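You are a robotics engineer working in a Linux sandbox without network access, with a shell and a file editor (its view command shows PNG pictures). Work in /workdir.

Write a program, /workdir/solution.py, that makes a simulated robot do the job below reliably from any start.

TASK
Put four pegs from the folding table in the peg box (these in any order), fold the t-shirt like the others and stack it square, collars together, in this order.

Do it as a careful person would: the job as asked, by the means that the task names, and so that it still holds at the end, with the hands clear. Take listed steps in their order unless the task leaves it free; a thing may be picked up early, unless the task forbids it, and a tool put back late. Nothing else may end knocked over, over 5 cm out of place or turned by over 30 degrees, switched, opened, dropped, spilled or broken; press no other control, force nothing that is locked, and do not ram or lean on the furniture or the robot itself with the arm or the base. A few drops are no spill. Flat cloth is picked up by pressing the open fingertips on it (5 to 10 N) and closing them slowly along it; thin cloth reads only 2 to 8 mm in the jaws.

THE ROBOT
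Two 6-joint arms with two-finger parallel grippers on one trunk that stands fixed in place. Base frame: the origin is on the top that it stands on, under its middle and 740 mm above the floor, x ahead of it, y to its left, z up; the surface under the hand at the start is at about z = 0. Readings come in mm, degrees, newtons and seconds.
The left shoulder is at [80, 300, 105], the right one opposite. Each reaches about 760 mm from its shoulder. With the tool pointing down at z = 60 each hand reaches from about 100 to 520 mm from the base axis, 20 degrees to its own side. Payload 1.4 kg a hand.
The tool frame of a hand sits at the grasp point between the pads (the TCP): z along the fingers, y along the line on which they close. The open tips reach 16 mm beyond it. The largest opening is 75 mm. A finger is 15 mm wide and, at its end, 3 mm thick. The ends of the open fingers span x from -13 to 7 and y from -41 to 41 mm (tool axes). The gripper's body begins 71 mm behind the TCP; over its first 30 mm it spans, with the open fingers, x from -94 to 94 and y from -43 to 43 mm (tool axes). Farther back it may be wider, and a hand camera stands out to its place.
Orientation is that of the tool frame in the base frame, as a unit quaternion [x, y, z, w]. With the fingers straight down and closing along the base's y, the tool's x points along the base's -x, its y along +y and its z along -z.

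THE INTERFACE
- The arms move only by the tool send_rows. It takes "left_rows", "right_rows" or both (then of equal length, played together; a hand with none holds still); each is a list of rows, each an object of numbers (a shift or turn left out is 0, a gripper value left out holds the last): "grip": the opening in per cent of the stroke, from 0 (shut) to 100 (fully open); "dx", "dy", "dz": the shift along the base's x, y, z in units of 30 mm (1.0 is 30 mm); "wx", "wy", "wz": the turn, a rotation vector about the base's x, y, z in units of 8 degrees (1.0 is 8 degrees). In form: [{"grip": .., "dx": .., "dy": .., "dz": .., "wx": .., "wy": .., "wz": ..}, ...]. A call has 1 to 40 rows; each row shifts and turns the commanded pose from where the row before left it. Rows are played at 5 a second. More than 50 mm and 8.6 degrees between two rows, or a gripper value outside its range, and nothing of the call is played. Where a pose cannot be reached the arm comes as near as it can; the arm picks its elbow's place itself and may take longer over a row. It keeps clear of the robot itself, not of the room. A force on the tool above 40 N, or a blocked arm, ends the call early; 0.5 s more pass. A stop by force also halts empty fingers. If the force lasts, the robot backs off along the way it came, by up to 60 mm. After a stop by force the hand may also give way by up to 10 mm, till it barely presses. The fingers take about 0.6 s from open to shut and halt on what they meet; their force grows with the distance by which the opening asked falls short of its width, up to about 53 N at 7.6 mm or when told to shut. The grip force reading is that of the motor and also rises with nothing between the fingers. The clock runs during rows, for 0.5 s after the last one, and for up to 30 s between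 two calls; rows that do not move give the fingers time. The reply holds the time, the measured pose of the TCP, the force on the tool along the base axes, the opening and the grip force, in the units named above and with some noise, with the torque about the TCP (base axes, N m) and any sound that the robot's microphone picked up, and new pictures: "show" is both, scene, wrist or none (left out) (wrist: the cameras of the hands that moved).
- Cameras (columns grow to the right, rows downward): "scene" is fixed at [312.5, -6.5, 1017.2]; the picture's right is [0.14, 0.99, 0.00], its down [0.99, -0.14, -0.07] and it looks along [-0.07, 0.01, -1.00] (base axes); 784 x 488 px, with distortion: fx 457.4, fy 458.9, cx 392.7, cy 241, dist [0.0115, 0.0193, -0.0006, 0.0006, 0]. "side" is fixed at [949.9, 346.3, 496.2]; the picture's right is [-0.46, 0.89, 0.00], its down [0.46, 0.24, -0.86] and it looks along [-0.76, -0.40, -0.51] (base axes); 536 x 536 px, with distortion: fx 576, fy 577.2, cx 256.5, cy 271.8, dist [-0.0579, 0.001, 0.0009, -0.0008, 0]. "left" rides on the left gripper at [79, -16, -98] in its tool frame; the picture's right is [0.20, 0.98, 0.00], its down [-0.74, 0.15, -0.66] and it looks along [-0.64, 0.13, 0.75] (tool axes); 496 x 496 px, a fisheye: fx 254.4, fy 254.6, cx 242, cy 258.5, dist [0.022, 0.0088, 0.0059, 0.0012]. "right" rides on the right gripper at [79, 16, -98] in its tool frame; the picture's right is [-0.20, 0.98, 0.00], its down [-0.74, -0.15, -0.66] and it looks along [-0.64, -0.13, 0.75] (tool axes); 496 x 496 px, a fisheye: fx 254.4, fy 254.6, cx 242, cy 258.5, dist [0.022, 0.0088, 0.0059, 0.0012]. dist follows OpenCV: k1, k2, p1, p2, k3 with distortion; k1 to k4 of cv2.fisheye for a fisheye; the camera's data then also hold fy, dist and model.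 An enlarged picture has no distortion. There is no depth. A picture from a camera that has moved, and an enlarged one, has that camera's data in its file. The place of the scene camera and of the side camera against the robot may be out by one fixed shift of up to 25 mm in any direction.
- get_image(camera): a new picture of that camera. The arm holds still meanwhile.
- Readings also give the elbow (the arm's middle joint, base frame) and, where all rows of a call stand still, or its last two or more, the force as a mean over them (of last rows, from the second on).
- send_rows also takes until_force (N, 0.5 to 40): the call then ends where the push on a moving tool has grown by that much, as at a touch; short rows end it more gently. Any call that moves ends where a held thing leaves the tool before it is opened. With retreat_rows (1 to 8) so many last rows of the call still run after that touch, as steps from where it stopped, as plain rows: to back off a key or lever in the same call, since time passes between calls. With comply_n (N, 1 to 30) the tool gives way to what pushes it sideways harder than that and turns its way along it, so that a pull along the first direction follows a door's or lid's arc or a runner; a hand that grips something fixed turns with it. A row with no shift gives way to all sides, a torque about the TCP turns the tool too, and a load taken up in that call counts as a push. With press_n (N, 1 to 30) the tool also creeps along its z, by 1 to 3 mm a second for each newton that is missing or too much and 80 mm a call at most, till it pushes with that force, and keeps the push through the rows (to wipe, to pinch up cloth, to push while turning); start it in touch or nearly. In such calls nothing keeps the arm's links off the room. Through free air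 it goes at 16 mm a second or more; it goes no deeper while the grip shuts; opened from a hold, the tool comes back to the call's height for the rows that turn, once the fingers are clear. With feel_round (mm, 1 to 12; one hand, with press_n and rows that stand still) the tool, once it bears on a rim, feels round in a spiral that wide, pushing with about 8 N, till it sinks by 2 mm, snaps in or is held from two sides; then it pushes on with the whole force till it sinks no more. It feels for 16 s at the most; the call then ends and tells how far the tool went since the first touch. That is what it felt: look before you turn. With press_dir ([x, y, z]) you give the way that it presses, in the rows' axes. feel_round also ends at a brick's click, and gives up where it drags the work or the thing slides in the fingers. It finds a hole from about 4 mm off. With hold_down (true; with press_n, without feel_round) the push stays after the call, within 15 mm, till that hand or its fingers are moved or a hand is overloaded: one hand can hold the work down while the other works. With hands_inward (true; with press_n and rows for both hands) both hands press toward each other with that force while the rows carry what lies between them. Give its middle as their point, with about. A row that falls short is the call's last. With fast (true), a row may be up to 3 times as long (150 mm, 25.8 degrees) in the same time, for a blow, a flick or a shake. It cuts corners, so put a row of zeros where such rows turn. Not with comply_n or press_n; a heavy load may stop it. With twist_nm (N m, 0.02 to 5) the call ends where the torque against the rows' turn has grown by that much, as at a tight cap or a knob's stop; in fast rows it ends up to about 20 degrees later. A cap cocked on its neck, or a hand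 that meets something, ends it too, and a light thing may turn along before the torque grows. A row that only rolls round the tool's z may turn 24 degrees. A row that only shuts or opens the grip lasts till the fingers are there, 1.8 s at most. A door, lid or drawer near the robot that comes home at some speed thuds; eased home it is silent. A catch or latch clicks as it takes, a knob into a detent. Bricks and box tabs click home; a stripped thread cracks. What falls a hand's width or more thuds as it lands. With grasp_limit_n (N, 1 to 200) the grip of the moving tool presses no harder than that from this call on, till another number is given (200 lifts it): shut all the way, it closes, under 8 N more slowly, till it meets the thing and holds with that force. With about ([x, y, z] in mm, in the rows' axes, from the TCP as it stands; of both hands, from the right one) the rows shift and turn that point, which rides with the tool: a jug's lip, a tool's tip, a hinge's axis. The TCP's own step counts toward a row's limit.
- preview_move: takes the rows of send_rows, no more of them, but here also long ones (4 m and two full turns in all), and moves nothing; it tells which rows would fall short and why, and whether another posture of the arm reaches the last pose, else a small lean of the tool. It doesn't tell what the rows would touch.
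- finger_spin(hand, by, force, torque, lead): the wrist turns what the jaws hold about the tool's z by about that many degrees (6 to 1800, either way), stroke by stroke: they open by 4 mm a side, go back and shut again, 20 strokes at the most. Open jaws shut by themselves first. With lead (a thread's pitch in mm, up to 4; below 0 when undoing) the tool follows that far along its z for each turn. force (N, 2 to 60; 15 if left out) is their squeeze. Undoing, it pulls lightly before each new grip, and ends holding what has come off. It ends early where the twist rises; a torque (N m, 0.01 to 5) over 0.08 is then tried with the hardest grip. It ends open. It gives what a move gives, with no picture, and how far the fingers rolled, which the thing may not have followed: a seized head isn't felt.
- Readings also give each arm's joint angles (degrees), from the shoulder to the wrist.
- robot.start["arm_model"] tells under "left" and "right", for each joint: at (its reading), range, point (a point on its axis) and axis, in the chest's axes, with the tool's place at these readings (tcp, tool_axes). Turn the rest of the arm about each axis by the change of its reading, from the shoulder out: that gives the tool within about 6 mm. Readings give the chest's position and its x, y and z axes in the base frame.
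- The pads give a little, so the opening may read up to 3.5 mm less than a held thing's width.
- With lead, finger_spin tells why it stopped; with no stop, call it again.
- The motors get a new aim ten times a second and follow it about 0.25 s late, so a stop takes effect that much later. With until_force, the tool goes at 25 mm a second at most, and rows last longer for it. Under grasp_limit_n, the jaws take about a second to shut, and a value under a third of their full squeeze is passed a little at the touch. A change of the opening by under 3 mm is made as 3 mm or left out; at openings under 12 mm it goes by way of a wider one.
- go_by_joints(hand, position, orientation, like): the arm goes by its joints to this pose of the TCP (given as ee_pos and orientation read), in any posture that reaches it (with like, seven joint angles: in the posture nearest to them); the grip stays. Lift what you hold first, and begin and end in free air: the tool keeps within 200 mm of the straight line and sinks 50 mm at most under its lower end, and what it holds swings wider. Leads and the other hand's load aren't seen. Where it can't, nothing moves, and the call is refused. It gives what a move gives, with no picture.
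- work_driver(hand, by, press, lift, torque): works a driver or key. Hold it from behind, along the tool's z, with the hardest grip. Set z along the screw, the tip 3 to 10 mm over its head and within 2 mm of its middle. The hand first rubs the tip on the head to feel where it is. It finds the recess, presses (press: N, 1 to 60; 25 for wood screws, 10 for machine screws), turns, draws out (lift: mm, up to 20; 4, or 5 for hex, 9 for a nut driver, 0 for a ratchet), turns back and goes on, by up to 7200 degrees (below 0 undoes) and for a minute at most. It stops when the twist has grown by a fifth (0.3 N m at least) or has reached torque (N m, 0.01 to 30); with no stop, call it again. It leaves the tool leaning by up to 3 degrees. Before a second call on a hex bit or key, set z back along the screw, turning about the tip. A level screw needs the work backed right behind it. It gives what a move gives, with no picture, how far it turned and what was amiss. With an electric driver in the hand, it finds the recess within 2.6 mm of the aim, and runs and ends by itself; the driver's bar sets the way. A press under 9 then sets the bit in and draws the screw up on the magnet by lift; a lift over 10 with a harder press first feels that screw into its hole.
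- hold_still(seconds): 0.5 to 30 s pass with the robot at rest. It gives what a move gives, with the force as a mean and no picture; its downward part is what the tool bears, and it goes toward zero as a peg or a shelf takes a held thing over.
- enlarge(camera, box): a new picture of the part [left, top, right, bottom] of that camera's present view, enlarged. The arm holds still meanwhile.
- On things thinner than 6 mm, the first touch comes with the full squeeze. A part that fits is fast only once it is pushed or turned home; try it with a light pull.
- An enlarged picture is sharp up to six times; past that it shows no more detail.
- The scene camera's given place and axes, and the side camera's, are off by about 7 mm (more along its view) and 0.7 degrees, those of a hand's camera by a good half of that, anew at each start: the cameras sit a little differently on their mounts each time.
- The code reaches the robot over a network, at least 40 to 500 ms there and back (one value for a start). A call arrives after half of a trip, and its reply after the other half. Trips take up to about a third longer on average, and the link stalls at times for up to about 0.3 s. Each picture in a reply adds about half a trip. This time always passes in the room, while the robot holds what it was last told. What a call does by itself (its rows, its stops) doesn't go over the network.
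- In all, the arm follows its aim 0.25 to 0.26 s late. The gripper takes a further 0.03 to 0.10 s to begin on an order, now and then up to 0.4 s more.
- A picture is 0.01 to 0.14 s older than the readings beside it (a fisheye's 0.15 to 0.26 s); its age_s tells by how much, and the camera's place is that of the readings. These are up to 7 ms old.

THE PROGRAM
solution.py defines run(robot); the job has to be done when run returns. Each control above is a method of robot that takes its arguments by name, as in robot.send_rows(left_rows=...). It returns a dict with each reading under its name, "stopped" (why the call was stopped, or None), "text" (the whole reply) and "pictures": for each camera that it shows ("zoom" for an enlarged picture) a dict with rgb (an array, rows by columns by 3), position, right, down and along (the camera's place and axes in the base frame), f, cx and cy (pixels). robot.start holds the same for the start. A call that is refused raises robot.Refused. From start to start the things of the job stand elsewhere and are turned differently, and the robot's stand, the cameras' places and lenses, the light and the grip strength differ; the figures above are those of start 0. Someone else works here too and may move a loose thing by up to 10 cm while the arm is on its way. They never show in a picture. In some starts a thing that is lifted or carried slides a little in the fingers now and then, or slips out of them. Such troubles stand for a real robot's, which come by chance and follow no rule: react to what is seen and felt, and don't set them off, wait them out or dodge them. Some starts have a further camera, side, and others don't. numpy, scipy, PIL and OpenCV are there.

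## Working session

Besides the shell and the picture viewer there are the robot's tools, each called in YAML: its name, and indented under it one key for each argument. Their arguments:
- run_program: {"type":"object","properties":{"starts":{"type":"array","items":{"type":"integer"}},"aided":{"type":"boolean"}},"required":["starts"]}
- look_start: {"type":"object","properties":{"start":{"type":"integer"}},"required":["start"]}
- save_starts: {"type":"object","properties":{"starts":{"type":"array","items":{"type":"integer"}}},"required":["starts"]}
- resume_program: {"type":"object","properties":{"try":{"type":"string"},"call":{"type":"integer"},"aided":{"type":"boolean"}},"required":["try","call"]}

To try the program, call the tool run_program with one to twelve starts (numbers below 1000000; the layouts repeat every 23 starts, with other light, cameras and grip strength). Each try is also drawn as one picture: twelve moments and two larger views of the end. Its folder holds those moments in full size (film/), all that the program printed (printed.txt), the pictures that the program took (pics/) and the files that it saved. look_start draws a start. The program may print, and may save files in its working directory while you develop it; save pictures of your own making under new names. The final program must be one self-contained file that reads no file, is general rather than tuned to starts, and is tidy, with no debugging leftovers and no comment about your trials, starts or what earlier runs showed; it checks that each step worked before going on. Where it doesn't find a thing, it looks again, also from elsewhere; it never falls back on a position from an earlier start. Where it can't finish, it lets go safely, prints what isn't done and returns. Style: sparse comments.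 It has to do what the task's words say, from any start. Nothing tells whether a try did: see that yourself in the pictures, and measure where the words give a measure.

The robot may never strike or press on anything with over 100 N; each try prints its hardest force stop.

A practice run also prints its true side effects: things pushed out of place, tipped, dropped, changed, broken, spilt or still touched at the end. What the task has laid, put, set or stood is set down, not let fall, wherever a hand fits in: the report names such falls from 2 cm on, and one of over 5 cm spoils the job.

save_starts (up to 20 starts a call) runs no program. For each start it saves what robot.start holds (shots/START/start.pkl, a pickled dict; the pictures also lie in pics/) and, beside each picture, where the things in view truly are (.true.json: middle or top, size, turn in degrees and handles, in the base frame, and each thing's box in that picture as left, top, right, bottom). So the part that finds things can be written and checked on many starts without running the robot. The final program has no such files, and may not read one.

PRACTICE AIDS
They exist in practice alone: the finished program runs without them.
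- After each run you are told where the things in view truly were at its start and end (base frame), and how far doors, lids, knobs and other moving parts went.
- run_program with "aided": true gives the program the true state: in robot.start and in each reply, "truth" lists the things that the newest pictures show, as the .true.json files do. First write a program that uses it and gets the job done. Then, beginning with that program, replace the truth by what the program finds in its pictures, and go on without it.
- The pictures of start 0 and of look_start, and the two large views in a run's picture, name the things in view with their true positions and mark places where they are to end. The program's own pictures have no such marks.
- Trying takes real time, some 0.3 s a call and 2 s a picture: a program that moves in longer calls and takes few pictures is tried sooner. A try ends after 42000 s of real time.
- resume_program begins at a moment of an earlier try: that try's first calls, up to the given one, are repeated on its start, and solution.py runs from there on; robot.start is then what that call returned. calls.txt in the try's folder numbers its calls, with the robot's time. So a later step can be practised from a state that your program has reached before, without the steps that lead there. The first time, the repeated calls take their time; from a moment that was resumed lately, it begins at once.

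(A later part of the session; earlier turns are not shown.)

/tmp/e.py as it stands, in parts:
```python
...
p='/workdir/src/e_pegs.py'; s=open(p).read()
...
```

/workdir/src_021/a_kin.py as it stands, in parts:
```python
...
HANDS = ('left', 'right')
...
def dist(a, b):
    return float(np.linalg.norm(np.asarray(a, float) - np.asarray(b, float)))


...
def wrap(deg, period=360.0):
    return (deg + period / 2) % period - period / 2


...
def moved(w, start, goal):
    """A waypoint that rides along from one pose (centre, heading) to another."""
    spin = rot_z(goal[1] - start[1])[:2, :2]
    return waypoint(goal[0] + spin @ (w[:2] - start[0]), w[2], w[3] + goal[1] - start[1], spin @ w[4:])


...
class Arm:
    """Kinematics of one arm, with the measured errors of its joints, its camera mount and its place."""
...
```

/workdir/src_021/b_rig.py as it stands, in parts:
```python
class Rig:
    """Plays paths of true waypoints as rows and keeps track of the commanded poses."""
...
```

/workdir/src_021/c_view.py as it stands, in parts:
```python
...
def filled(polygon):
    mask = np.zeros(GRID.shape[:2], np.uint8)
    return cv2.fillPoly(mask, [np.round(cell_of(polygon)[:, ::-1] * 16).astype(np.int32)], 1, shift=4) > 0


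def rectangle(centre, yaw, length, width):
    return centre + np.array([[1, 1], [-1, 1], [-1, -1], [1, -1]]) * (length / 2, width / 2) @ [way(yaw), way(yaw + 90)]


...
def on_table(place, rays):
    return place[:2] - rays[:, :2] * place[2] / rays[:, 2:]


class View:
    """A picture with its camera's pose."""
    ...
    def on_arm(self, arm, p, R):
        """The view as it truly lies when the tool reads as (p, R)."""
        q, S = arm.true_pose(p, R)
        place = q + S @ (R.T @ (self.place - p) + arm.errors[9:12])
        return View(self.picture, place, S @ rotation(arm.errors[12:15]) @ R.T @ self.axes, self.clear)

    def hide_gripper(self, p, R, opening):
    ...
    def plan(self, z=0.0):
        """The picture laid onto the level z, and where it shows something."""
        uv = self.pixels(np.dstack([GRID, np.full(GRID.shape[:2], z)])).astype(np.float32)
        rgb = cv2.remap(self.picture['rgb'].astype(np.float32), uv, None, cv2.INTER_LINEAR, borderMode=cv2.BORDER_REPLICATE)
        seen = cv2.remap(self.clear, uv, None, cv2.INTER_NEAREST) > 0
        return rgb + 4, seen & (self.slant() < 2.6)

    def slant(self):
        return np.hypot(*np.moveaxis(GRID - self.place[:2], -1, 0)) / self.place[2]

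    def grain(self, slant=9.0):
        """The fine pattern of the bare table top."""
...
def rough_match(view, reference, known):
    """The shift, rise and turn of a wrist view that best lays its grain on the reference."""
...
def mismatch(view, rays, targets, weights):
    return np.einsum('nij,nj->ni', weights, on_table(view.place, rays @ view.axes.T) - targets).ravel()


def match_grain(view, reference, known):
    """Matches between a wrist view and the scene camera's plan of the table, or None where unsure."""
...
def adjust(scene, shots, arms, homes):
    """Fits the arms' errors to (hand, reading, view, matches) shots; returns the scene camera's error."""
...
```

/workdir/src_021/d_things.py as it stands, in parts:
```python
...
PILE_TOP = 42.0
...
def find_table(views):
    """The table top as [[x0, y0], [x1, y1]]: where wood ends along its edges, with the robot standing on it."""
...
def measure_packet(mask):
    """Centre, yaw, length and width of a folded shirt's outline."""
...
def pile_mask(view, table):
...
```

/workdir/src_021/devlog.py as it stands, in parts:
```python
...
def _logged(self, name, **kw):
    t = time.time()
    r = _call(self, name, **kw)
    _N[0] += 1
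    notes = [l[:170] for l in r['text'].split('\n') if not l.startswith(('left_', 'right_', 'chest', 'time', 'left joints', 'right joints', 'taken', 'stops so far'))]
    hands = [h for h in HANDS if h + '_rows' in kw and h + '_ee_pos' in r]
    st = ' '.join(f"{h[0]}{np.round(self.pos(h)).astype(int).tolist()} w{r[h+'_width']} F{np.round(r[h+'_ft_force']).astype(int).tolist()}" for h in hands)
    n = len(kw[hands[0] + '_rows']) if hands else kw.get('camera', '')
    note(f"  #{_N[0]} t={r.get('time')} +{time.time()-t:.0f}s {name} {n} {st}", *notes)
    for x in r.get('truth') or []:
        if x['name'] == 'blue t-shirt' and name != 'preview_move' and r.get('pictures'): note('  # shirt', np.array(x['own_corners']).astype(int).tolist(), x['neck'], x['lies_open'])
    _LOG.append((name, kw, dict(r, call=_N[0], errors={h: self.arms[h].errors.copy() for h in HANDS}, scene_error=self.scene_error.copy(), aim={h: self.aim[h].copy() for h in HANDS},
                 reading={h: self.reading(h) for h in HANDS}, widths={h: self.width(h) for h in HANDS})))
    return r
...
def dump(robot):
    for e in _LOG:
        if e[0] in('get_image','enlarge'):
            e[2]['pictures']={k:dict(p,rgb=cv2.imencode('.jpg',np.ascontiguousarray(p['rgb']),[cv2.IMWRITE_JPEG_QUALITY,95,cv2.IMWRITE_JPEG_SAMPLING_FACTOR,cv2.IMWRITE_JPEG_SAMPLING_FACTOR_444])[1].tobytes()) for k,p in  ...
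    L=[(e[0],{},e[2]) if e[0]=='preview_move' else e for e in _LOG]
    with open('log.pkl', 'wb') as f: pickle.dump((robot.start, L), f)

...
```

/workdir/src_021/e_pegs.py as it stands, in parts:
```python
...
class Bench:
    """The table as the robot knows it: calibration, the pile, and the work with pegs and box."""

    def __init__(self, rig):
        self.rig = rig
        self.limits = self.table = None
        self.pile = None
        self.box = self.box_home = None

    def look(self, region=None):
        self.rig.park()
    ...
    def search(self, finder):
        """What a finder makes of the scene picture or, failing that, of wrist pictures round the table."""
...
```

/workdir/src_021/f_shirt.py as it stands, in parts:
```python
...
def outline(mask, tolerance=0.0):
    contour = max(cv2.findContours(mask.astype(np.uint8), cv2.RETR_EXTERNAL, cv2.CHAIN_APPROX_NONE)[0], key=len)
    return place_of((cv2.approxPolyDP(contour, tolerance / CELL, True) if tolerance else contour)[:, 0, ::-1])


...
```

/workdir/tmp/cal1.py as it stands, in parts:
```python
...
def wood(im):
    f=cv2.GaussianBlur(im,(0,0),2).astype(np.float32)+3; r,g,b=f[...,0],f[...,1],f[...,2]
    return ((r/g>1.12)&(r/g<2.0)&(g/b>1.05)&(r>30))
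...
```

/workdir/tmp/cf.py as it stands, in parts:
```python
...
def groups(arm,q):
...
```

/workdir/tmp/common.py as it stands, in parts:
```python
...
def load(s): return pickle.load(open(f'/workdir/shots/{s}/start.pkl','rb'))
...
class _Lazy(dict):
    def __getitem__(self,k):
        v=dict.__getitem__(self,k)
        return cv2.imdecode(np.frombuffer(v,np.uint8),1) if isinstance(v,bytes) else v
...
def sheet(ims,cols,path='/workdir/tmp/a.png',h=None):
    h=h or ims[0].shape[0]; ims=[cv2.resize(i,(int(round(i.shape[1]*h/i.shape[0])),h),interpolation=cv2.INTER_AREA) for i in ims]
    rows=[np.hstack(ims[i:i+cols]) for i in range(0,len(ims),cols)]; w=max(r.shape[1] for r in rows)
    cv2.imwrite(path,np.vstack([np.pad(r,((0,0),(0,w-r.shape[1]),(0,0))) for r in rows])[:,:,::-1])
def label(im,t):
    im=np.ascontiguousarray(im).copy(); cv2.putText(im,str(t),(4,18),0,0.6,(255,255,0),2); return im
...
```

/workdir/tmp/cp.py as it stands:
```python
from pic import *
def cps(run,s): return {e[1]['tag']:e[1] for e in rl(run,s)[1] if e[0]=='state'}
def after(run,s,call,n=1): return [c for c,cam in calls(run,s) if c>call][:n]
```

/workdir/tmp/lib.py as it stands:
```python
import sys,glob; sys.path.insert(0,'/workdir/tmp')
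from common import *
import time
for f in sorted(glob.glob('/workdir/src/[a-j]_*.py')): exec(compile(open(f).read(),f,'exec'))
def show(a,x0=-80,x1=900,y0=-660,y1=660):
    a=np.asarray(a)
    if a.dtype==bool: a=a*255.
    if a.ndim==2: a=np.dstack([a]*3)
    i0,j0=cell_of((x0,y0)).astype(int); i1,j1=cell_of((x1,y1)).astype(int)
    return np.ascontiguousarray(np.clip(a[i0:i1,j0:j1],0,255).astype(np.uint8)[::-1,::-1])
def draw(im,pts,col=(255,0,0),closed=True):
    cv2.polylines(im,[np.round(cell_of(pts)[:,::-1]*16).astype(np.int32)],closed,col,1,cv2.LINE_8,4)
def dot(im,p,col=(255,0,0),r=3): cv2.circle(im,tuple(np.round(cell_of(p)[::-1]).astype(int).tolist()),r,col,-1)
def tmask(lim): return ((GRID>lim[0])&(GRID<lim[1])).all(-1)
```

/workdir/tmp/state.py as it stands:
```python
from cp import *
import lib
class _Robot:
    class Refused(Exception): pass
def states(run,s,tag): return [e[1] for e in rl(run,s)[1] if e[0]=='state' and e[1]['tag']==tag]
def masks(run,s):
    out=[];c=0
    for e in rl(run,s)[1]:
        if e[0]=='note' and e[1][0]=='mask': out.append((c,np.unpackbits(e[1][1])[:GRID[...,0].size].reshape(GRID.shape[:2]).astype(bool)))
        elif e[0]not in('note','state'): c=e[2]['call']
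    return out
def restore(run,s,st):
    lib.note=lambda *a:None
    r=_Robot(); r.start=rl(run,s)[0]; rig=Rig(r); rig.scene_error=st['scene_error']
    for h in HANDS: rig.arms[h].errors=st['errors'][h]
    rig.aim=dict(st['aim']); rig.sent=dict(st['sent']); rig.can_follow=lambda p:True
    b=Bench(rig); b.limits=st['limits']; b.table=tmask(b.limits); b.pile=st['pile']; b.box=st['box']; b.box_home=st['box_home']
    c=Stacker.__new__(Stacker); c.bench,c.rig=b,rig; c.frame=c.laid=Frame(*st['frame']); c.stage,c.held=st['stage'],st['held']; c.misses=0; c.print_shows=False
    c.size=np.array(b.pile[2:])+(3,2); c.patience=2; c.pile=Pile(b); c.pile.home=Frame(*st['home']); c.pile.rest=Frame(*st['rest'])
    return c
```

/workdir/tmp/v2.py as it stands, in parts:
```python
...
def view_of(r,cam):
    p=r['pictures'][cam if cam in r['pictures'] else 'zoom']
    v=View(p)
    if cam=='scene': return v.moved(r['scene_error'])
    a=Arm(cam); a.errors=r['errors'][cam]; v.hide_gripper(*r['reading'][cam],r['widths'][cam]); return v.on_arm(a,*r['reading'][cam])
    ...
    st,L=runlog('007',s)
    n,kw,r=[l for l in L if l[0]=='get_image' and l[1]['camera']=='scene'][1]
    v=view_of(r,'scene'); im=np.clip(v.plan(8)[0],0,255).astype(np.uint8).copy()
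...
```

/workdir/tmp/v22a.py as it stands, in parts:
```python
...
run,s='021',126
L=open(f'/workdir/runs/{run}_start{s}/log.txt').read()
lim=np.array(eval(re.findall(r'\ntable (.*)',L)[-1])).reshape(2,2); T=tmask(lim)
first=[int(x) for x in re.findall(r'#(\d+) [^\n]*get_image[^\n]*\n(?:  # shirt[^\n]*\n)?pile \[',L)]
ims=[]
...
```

```bash
cd /workdir; cat > tmp/v22c.py <<'E'
from state import *
import glob,re
out=[]
for d in sorted(glob.glob('/workdir/runs/01[789]_start*')+glob.glob('/workdir/runs/021_start*')):
    run,s=re.search(r'(\d+)_start(\d+)',d).groups(); s=int(s)
    try: st,L=rl(run,s)
    except Exception as ex: print(d,ex); continue
    txt=open(d+'/log.txt').read(); lim=np.array(eval(re.findall(r'\ntable (.*)',txt)[-1])).reshape(2,2)
    cal=int(re.findall(r'#(\d+) ',txt[:txt.index('\ncalibration')])[-1])
    for e in L:
        if e[0] in('get_image','enlarge') and e[2]['call']>cal:
            T={t['name']:t for t in e[2].get('truth') or []}; y=next((t for n,t in T.items() if 'folded' in n and 'yellow' in n),None)
            if not y: continue
            b=T.get('blue t-shirt')
            if b and np.linalg.norm(np.mean(b['own_corners'],0)[:2]-y['centre'][:2])<170: continue
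            cam=e[1]['camera']
            if cam=='side': continue
            v=view_of(e[2],cam)
            R=filled(rectangle(np.array(y['centre'][:2]),y['yaw']-90,250,210))
            if not v.plan(PILE_TOP)[1][R].all() or (cam!='scene' and v.slant()[R].max()>1.6): continue
            if cam=='scene' and sum(o[0]==run and o[1]==s and o[3]=='scene' for o in out)>=2: continue
            pic=dict(v.picture); pic['rgb']=dict.__getitem__(v.picture,'rgb')
            out.append((run,s,e[2]['call'],cam,pic,v.place,v.axes,np.packbits(v.clear),v.clear.shape,lim,y['centre'],y['yaw']-90,e[2]['aim'].get(cam),e[2]['reading'].get(cam),e[2]['errors'].get(cam)))
    rl.cache_clear()
pickle.dump(out,open('/workdir/tmp/pileviews.pkl','wb')); print(len(out),sum(o[3]!='scene' for o in out))
E
time python3 tmp/v22c.py; ls -la tmp/pileviews.pkl; cat tmp/v2.py | head -20
```

```text
/workdir/runs/017_start46 [Errno 2] No such file or directory: '/workdir/runs/017_start46/log.pkl'
/workdir/runs/017_start48 [Errno 2] No such file or directory: '/workdir/runs/017_start48/log.pkl'
/workdir/runs/017_start49 [Errno 2] No such file or directory: '/workdir/runs/017_start49/log.pkl'
/workdir/runs/017_start50 [Errno 2] No such file or directory: '/workdir/runs/017_start50/log.pkl'
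/workdir/runs/017_start52 [Errno 2] No such file or directory: '/workdir/runs/017_start52/log.pkl'
/workdir/runs/017_start53 [Errno 2] No such file or directory: '/workdir/runs/017_start53/log.pkl'
/workdir/runs/017_start59 [Errno 2] No such file or directory: '/workdir/runs/017_start59/log.pkl'
/workdir/runs/017_start64 [Errno 2] No such file or directory: '/workdir/runs/017_start64/log.pkl'
/workdir/runs/017_start65 [Errno 2] No such file or directory: '/workdir/runs/017_start65/log.pkl'
/workdir/runs/017_start67 [Errno 2] No such file or directory: '/workdir/runs/017_start67/log.pkl'
/workdir/runs/017_start68 [Errno 2] No such file or directory: '/workdir/runs/017_start68/log.pkl'
170 142
-rw-r--r-- 1 agent agent 24327411 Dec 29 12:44 tmp/pileviews.pkl
from lib import *
def view_of(r,cam):
    p=r['pictures'][cam if cam in r['pictures'] else 'zoom']
    v=View(p)
    if cam=='scene': return v.moved(r['scene_error'])
    a=Arm(cam); a.errors=r['errors'][cam]; v.hide_gripper(*r['reading'][cam],r['widths'][cam]); return v.on_arm(a,*r['reading'][cam])
if __name__=='__main__':
  ims=[]
  for s in (0,3,4,13,19,21):
    st,L=runlog('007',s)
    k=[i for i,l in enumerate(L) if l[0]=='note' and l[1][0]=='pile'][-1]; pile=L[k][1][2]
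    n,kw,r=L[k-1]; v=view_of(r,kw['camera']); im=np.clip(v.plan(34)[0],0,255).astype(np.uint8).copy()
    draw(im,rectangle(*pile)); c=pile[0]
    ims.append(label(cv2.resize(show(im,c[0]-170,c[0]+170,c[1]-170,c[1]+170),(400,400)),s))
    t=[t for t in st['truth'] if 'yellow' in t['name']]; print(s,np.round(pile[0]),np.round(pile[1:]),t and (t[0]['centre'],t[0]['size'],t[0]['yaw']))
  for s in (0,3,4,13,19,21):
    st,L=runlog('007',s)
    n,kw,r=[l for l in L if l[0]=='get_image' and l[1]['camera']=='scene'][1]
    v=view_of(r,'scene'); im=np.clip(v.plan(8)[0],0,255).astype(np.uint8).copy()
    for p,rr in (((0,0),50),((60,300),35),((60,-300),35)): draw(im,np.array([np.array(p)+rr*way(a) for a in range(0,360,20)]))
real	1m45.539s
user	1m23.030s
sys	0m27.334s
```

```bash
cd /workdir; cat > tmp/v22d.py <<'E'
from lib import *
import sys
from common import _Lazy
note=lambda *a:None
def views():
    for o in pickle.load(open('/workdir/tmp/pileviews.pkl','rb')):
        run,s,call,cam,pic,place,axes,cl,shape,lim,c,yaw,aim,rd,err=o
        pic=dict(pic); pic['rgb']=cv2.imdecode(np.frombuffer(pic['rgb'],np.uint8),1)
        yield (run,s,call,cam),View(pic,place,axes,np.unpackbits(cl)[:shape[0]*shape[1]].reshape(shape)),tmask(lim),np.array(c[:2]),yaw,aim
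if __name__=='__main__':
    rows=[]
    for k,v,T,c,yaw,aim in views():
        m=pile_mask(v,T)[0]; rgb=np.median(v.plan(PILE_TOP)[0][filled(rectangle(c,yaw,120,100))],0).round()
        if m.sum()<5000: print(k,'MISSED',m.sum(),rgb); continue
        cc,y,l,w=measure_packet(m); e=cc-c; sl=dist(c,v.place[:2])/v.place[2]
        span=Arm(k[3]).span(aim) if aim is not None else 0; lean=np.hypot(*aim[4:]) if aim is not None else 0
        rows.append((span,lean,sl,np.hypot(*e),l,w,k[3]=='scene',c[0]))
        if np.hypot(*e)>16 or dist((l,w),(220,182))>12: print(k,'err',e.round(),round(wrap(y-yaw,180)),round(l),round(w),'span',round(span),'lean',round(lean),'slant',round(sl,2),rgb)
    R=np.array(rows)
    for name,sel in (('scene',R[:,6]>0),('near',(R[:,6]==0)&(R[:,0]<420)),('mid',(R[:,0]>=420)&(R[:,0]<520)),('far',R[:,0]>=520)):
        print(name,sel.sum(),'err',np.percentile(R[sel,3],(50,90,100)).round(),'l',np.percentile(R[sel,4],(5,50,95)).round(),'w',np.percentile(R[sel,5],(5,50,95)).round())
E
python3 tmp/v22d.py
```

```text
Traceback (most recent call last):
  File "/workdir/tmp/v22d.py", line 13, in <module>
    m=pile_mask(v,T)[0]; rgb=np.median(v.plan(PILE_TOP)[0][filled(rectangle(c,yaw,120,100))],0).round()
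      ~~~~~~~~~^^^^^
  File "/workdir/src/d_things.py", line 116, in pile_mask
    bright, red, blue, seen = tints(view, PILE_TOP - 8)
                              ~~~~~^^^^^^^^^^^^^^^^^^^^
  File "/workdir/src/d_things.py", line 10, in tints
    rgb, seen = view.plan(z)
                ~~~~~~~~~^^^
  File "/workdir/src/c_view.py", line 103, in plan
    rgb = cv2.remap(self.picture['rgb'].astype(np.float32), uv, None, cv2.INTER_LINEAR, borderMode=cv2.BORDER_REPLICATE)
                    ^^^^^^^^^^^^^^^^^^^^^^^^^^
AttributeError: 'NoneType' object has no attribute 'astype'
```

```bash
cd /workdir; sed -i "s/pic=dict(pic); pic\['rgb'\]=cv2.imdecode(np.frombuffer(pic\['rgb'\],np.uint8),1)/pic=dict(pic); pic['rgb']=_Lazy(pic)['rgb']/" tmp/v22d.py; python3 tmp/v22d.py
```

```text
('018', 72, 36, 'left') err [31. 18.] 3 226 187 span 320 lean 27 slant 0.18 [210. 139.  18.]
('018', 82, 236, 'right') err [-25.  26.] -22 319 236 span 477 lean 42 slant 1.0 [258. 212. 109.]
('018', 82, 239, 'left') err [ 0. 65.] -72 342 245 span 382 lean 27 slant 0.16 [236. 183. 100.]
('018', 82, 242, 'right') err [-32.  33.] -16 335 240 span 473 lean 42 slant 1.07 [238. 193. 115.]
('018', 82, 245, 'left') err [-0. 64.] -71 345 246 span 387 lean 27 slant 0.18 [256. 199. 109.]
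('018', 82, 248, 'right') err [-34.  30.] -16 337 234 span 470 lean 42 slant 1.07 [246. 199. 120.]
('018', 82, 255, 'right') err [-27.  27.] -22 321 240 span 478 lean 42 slant 0.97 [258. 205. 104.]
('018', 82, 258, 'left') err [ 0. 64.] -71 343 245 span 380 lean 27 slant 0.17 [250. 194. 106.]
('018', 82, 261, 'right') err [-36.  31.] -17 341 232 span 473 lean 42 slant 1.07 [258. 211. 128.]
('018', 82, 264, 'left') err [ 1. 64.] -72 342 244 span 385 lean 27 slant 0.18 [226. 175.  95.]
('018', 82, 267, 'right') err [-35.  30.] -17 340 232 span 472 lean 42 slant 1.07 [238. 193. 116.]
('019', 100, 332, 'left') err [  3. -25.] 27 243 182 span 541 lean 45 slant 0.5 [258. 230. 146.]
('019', 100, 342, 'left') err [ -2. -25.] 26 243 181 span 539 lean 45 slant 0.6 [258. 225. 144.]
('019', 100, 351, 'left') err [ -2. -25.] 27 244 183 span 540 lean 45 slant 0.59 [237. 195. 125.]
('019', 100, 360, 'left') err [ -2. -24.] 26 244 183 span 541 lean 45 slant 0.59 [258. 219. 140.]
('019', 100, 369, 'left') err [ -2. -24.] 27 245 185 span 542 lean 45 slant 0.58 [248. 204. 130.]
('019', 100, 379, 'left') err [ -2. -25.] 27 245 182 span 542 lean 45 slant 0.6 [258. 220. 141.]
('019', 100, 388, 'left') err [ -2. -24.] 27 245 185 span 541 lean 45 slant 0.58 [258. 214. 136.]
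('019', 100, 397, 'left') err [ -2. -25.] 27 244 182 span 547 lean 45 slant 0.61 [255. 210. 134.]
('019', 100, 406, 'left') err [ -2. -24.] 27 244 183 span 547 lean 45 slant 0.61 [239. 197. 126.]
('019', 100, 415, 'left') err [ -2. -25.] 27 244 181 span 547 lean 45 slant 0.6 [258. 216. 139.]
('019', 112, 244, 'left') err [27. 12.] 12 286 224 span 454 lean 33 slant 0.22 [258. 232. 175.]
('021', 117, 207, 'left') err [36. -6.] 9 299 276 span 487 lean 36 slant 0.32 [258. 212. 118.]
('021', 117, 216, 'left') err [39.  2.] 20 314 229 span 491 lean 39 slant 0.25 [259. 218. 126.]
('021', 125, 259, 'left') err [-2.  7.] 1 201 182 span 521 lean 45 slant 0.31 [238. 195. 119.]
('021', 126, 41, 'left') err [-45.   7.] 1 195 153 span 580 lean 54 slant 0.63 [258. 211. 131.]
('021', 126, 123, 'right') MISSED 715 [258. 258. 178.]
scene 28 err [ 4.  8. 11.] l [219. 221. 225.] w [181. 183. 187.]
near 59 err [ 7. 14. 65.] l [218. 222. 342.] w [181. 185. 244.]
mid 37 err [ 5. 42. 47.] l [216. 220. 338.] w [180. 183. 240.]
far 45 err [ 5. 25. 46.] l [215. 219. 245.] w [178. 180. 185.]
```

```bash
cd /workdir; cat > tmp/v22e.py <<'E'
from v22d import *
want=[('018',72,36),('018',82,239),('019',100,342),('019',112,244),('021',117,207),('021',117,216),('021',125,259),('021',126,41)]
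ims=[]
for k,v,T,c,yaw,aim in views():
    if k[:3] in want:
        m=pile_mask(v,T)[0]; rgb,seen=v.plan(PILE_TOP-8); im=np.clip(rgb*(0.4+0.6*seen[...,None]),0,255).astype(np.uint8)
        draw(im,outline(m)); draw(im,rectangle(c,yaw,229,189),(0,255,0)); im=np.pad(im,((0,100),(0,100),(0,0)))
        ims.append(label(show(im,c[0]-230,c[0]+230,c[1]-230,c[1]+230),k[:3]))
sheet(ims,4,h=320)
E
python3 tmp/v22e.py
```

```text
(no output)
```

View /workdir/tmp/a.png

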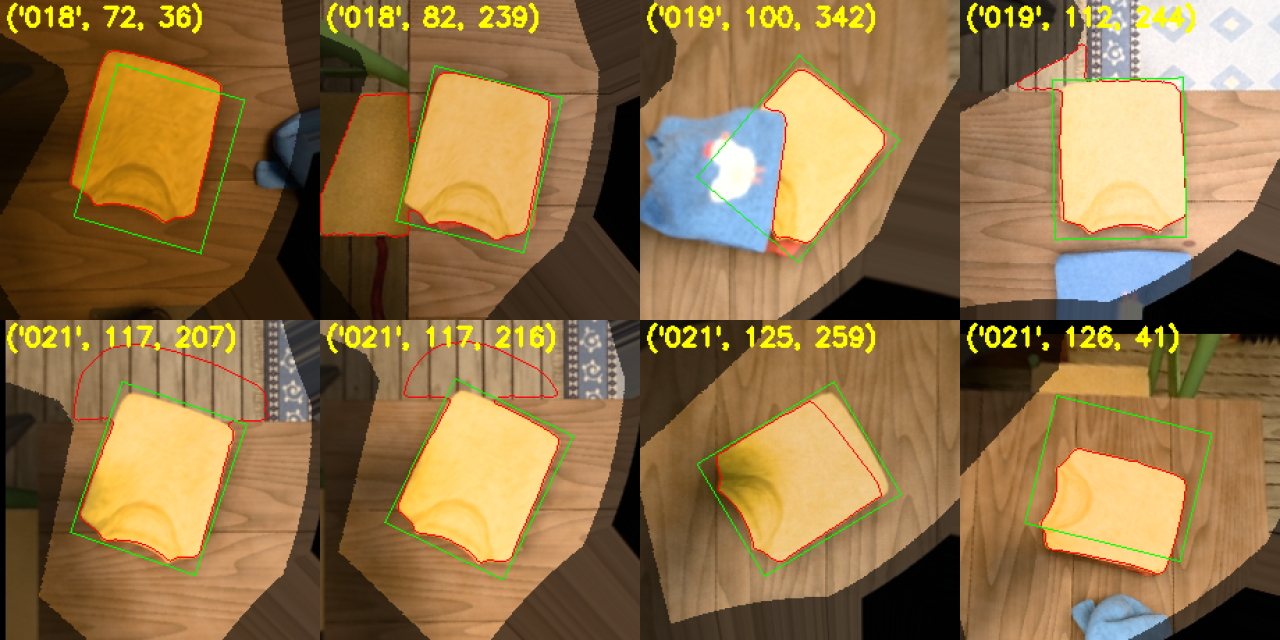

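```bash
cd /workdir; cat > tmp/cal6.py <<'E'
from state import *
import lib,re,glob,sys
lib.note=lambda *a:None
def shots_of(run,s):
    st,L=rl(run,s); txt=open(f'/workdir/runs/{run}_start{s}/log.txt').read(); cal=int(re.findall(r'#(\d+) ',txt[:txt.index('\ncalibration')])[-1])
    P=[e for e in L if e[0]=='get_image' and e[2]['call']<=cal]
    scene=View(dict(P[0][2]['pictures']['scene'],rgb=P[0][2]['pictures']['scene']['rgb'])); T=tmask(find_table([scene])); ref,known=scene.grain(); shots=[]
    for e in P[1:]:
        h=e[1]['camera']; p=e[2]['pictures'][h]; v=View(dict(p,rgb=p['rgb'])); v.hide_gripper(*e[2]['reading'][h],0)
        m=match_grain(v,ref,known&T)
        v.picture={k:x for k,x in v.picture.items() if k!='rgb'}; v.clear=0
        if m is not None: shots.append((h,e[2]['reading'][h],v,m))
    scene.picture={k:x for k,x in scene.picture.items() if k!='rgb'}; scene.clear=0
    r=_R(); r.start=st; return scene,shots,Rig(r).homes
class _R: pass
if __name__=='__main__':
    for run,s in (('021',126),('018',72),('021',130)):
        scene,shots,homes=shots_of(run,s); arms={h:Arm(h) for h in HANDS}; se=adjust(scene,shots,arms,homes); ts=scene.moved(se)
        print(s,se.round(1),arms['left'].errors.round(1),arms['right'].errors.round(1))
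        for h,rd,v,(rays,tg,w) in shots:
            sights=(np.c_[tg,np.zeros(len(tg))]-scene.place)@scene.axes@ts.axes.T
            e=mismatch(v.on_arm(arms[h],*rd),rays,on_table(ts.place,sights),w)
            x=optimize.least_squares(lambda x:np.r_[mismatch(v.moved(x),rays,on_table(ts.place,sights),w),x[:3]/60,x[3:]/8],np.zeros(6)).x
            print('  ',h,rd[0].round(),len(rays),'rms',round(float(np.sqrt(np.mean(e**2))),1),'free',x.round(1))
E
python3 tmp/cal6.py
```

```text
126 [27.2  2.   0.9  0.2  1.4  0.4] [  0.3   2.   -2.1  -1.9  -1.2   0.    1.4   0.1   0.2  -1.2  -0.3   2.2
  -0.3  -0.4   0.  -15.9   5.3   5.3] [ 0.9  0.2  0.6 -2.   1.7  0.1  0.2  0.  -0.1 -2.5 -3.1  4.4  0.2 -0.
  0.1 -7.  -0.4  3.7]
   left [232.  98. 160.] 195 rms 1.1 free [-17.6  -6.8  -5.1  -3.1  -2.5   0.1]
   left [418. 130. 160.] 103 rms 1.3 free [-12.5  -3.5   0.1  -1.1  -3.7   0.1]
   left [492. 110. 159.] 49 rms 1.3 free [-8.6 -2.8 -0.3 -1.7 -2.6 -0.5]
   left [209. -48. 151.] 115 rms 1.2 free [-21.4 -10.8  -9.4  -2.1  -1.5   0.1]
   right [227. -98. 162.] 172 rms 0.5 free [-3.9  3.4 -9.  -0.1 -2.8  0.6]
   right [ 417. -132.  162.] 86 rms 0.3 free [-4.   0.4 -9.5 -1.4 -2.   0.3]
   right [ 333. -237.  159.] 80 rms 0.7 free [-1.5 -2.5 -8.6 -1.4 -2.1  0.8]
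   right [329. 110. 159.] 124 rms 0.5 free [-6.9 12.8 -4.9  0.3 -2.3 -0.3]
   right [ 493. -112.  158.] 41 rms 0.5 free [ 0.4  7.  -4.5 -0.4 -2.2 -0.1]
   right [213.  50. 156.] 99 rms 0.9 free [ -7.7   7.3 -11.1   0.1  -2.8   0.3]
72 [11.6 27.5 13.7  0.6 -0.3 -0.1] [-0.  -0.  -0.   0.  -0.   0.   0.8 -0.  -0.   0.   0.   0.   0.   0.
 -0.  -0.   0.   0.8] [ 0.6  0.5  1.1  2.1  0.7 -0.8  0.6  0.1  0.  -0.3  0.1 -0.1  0.2 -0.
 -0.  12.8 -1.   4.6]
   right [229. -98. 157.] 82 rms 0.3 free [ 8.7 -2.8  4.3 -3.9  1.5  1.3]
   right [ 418. -132.  159.] 149 rms 0.3 free [ 5.9 -1.4 -2.2 -2.5  3.6  1.3]
   right [ 331. -240.  158.] 119 rms 0.5 free [ 9.4 -1.6  4.8 -1.6  3.8  1.4]
   right [ 500. -108.  159.] 46 rms 0.8 free [ 9.2 -9.7 -2.  -0.8  2.9  2.2]
130 [  4.2 -10.2 -21.9  -0.3  -0.    0.5] [  0.1  -0.1  -0.4  -2.2  -0.   -0.5   1.    0.   -0.   -2.2   1.1   1.6
  -0.4  -0.2  -0.  -10.4  -0.3   0.3] [ 0.  -0.  -0.5 -1.7 -0.7 -0.7  0.6 -0.1 -0.  -1.7  1.1  1.8 -0.1 -0.1
 -0.1 -9.7 -1.  -0.8]
   left [230. 100. 160.] 177 rms 0.6 free [-5.1 -7.5 -6.2 -1.8 -2.5 -0.7]
   left [418. 131. 160.] 91 rms 0.3 free [-4.7 -1.  -3.9 -0.  -2.7 -0.5]
   left [333. 239. 158.] 84 rms 0.3 free [-3.9 -1.4 -6.7 -0.3 -3.4 -0.4]
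   left [ 328. -109.  162.] 135 rms 0.4 free [ -6.2 -11.5  -3.6  -2.   -1.8  -0.5]
   left [490. 109. 163.] 94 rms 0.4 free [-3.1 -6.  -2.3 -1.3 -2.7 -0.3]
   left [210. -51. 158.] 158 rms 0.6 free [-6.4 -9.  -5.7 -1.7 -2.  -0.6]
   right [ 229. -100.  161.] 231 rms 0.3 free [-6.3  5.1 -4.9  2.3 -1.   0.8]
   right [ 417. -131.  161.] 133 rms 0.2 free [-4.6  0.7 -1.3  1.2 -2.1  0.8]
   right [328. 110. 163.] 109 rms 0.2 free [-6.1  8.9 -3.6  1.7 -0.5  1.2]
   right [ 491. -111.  160.] 100 rms 0.3 free [-3.5  3.9 -4.6  1.6 -1.4  0.8]
   right [210.  51. 158.] 174 rms 0.5 free [-7.7  7.4 -4.9  2.1 -0.7  0.9]
```

```bash
cd /workdir; cat > tmp/v22f.py <<'E'
from state import *
import glob,re
out={}
for d in sorted(glob.glob('/workdir/runs/01[89]_start*')+glob.glob('/workdir/runs/021_start*')):
    run,s=re.search(r'(\d+)_start(\d+)',d).groups(); s=int(s); st,L=rl(run,s)
    txt=open(d+'/log.txt').read(); cal=int(re.findall(r'#(\d+) ',txt[:txt.index('\ncalibration')])[-1])
    P=[e for e in L if e[0]=='get_image' and e[2]['call']<=cal]; se=next(e for e in L if e[0]=='get_image' and e[2]['call']>cal)[2]['scene_error']
    def pack(e):
        p=dict(e[2]['pictures'][e[1]['camera']]); p['rgb']=dict.__getitem__(e[2]['pictures'][e[1]['camera']],'rgb')
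        if not isinstance(p['rgb'],bytes): p['rgb']=cv2.imencode('.jpg',np.ascontiguousarray(p['rgb']),[cv2.IMWRITE_JPEG_QUALITY,95])[1].tobytes()
        return e[1]['camera'],p,e[2]['reading']
    out[run,s]=(se,[pack(e) for e in P]); rl.cache_clear()
    print(run,s,' '.join(x[0][0]+x[2] for x in re.findall(r'\ngrain (\w+) (\d) (\w+)',txt)).replace('None','-'))
pickle.dump(out,open('/workdir/tmp/surveys.pkl','wb'))
E
python3 tmp/v22f.py; ls -la tmp/surveys.pkl
```

```text
018 69 l151 l132 l163 l145 l116 l147 r187 r125 r118 r117 r121 r193
018 70 l107 l51 l63 l161 l- l160 r175 r121 r134 r51 r123 r146
018 71 l154 l114 l114 l107 l98 l112 r215 r187 r124 r143 r- r193
018 72 l- l- l- l- l- l- l- l- l- r84 r149 r119 r- r48 r-
018 73 l234 l98 l91 l89 l43 l153 r142 r59 r90 r130 r44 r117
018 75 l- l- l- l118 l- l88 l- l- l- r88 r93 r124 r- r62 r27
018 76 l191 l- l69 l120 l- l118 r202 r119 r110 r- r84 r175
018 77 l- l84 l116 l90 l81 l137 r110 r89 r- r94 r97 r126
018 82 l188 l87 l117 l100 l106 l202 r232 r142 r168 r167 r72 r176
018 87 l131 l66 l- l93 l75 l159 r170 r86 r124 r82 r88 r181
018 88 l182 l164 l137 l100 l136 l182 r152 r120 r114 r177 r84 r128
018 90 l185 l133 l153 l143 l48 l153 r220 r138 r149 r129 r98 r201
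019 100 l137 l127 l134 l94 l117 l157 r133 r116 r- r120 r88 r116
019 105 l138 l86 l87 l- l63 l135 r179 r116 r114 r123 r66 r114
019 106 l227 l92 l91 l- l49 l146 r246 r99 r102 r100 r- r204
019 110 l144 l76 l- l97 l82 l168 r178 r89 r127 r84 r99 r186
019 112 l151 l- l113 l72 l- l124 r131 r71 r85 r75 r- r129
019 113 l165 l71 l66 l166 l35 l149 r206 r154 r- r94 r103 r141
019 92 l- l105 l125 l150 l124 l155 r175 r114 r116 r- r113 r197
019 93 l134 l76 l86 l173 l- l162 r193 r127 r126 r92 r128 r201
019 95 l91 l77 l- l- l- l124 l137 r149 r161 r138 r- r46 r66
019 96 l243 l167 l96 l81 l175 l145 r166 r110 r65 r130 r39 r129
019 98 l112 l- l28 l- l- l88 l105 r153 r- r112 r- r46 r67
019 99 l214 l89 l111 l113 l65 l132 r178 r102 r107 r- r72 r152
021 117 l167 l122 l120 l136 l112 l140 r232 r184 r109 r143 r- r193
021 120 l122 l83 l68 l142 l79 l142 r204 r156 r- r- r69 r104
021 124 l142 l57 l- l139 l96 l148 r220 r140 r105 r- r62 r100
021 125 l133 l32 l49 l94 l39 l134 r197 r77 r117 r61 r64 r137
021 126 l193 l104 l- l- l49 l113 r173 r86 r79 r124 r27 r99
021 127 l182 l112 l129 l124 l53 l156 r229 r135 r86 r94 r64 r158
021 130 l177 l91 l85 l134 l95 l161 r230 r133 r- r109 r99 r176
021 131 l178 l131 l166 l129 l- l215 r173 r129 r- r107 r- r171
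021 132 l164 l128 l145 l106 l98 l159 r196 r119 r95 r114 r122 r196
021 134 l189 l166 l129 l85 l143 l156 r138 r116 r130 r168 r68 r115
021 135 l151 l- l86 l86 l82 l121 r157 r85 r98 r85 r- r139
021 137 l203 l88 l80 l105 l62 l115 r184 r102 r84 r151 r67 r141
-rw-r--r-- 1 agent agent 46095614 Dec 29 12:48 tmp/surveys.pkl
```

```bash
cd /workdir; cat > tmp/v22g.py <<'E'
from lib import *
import lib
from common import _Lazy
lib.note=lambda *a:None
S=pickle.load(open('/workdir/tmp/surveys.pkl','rb'))
def vw(x):
    cam,p,rd=x; p=dict(p); p['rgb']=_Lazy(p)['rgb']; v=View(p)
    if cam!='scene': v.hide_gripper(*rd[cam],0)
    return v
if __name__=='__main__':
    ims=[]
    for k,i in ((('018',72),1),(('018',75),1),(('019',95),3),(('019',98),4)):
        sc=vw(S[k][1][0]); v=vw(S[k][1][i]); g,wood=v.grain(1.4); ref,known=sc.grain(); c=v.place[:2]+(60,0)
        rgb=v.plan()[0]; print(k,np.median(rgb[v.slant()<0.6],0),wood.sum(),(wood&known).sum(),rough_match(v,ref,known))
        f=lambda a:show(a,max(-78,c[0]-250),max(-78,c[0]-250)+500,c[1]-250,c[1]+250)
        ims+=[label(v.picture['rgb'],k),f(rgb),f(128+120*g),f(128+120*ref)]
    sheet(ims,4,h=300)
E
python3 tmp/v22g.py
```

```text
('018', 72) [84.34375 49.      10.46875] 11637 2537 None
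('018', 75) [82.74707 52.03125 11.     ] 13941 8927 [29.65969678 -7.76442661  0.          0.          0.         -1.5       ]
('019', 95) [156.71875 105.88574  42.84375] 11240 5873 [-20.80574962  -6.11716408   0.           0.           0.
   1.5       ]
('019', 98) [71.75    79.15625 74.71875] 17547 16950 [-17.0710423   -2.37115335   0.           0.           0.
   1.5       ]
```

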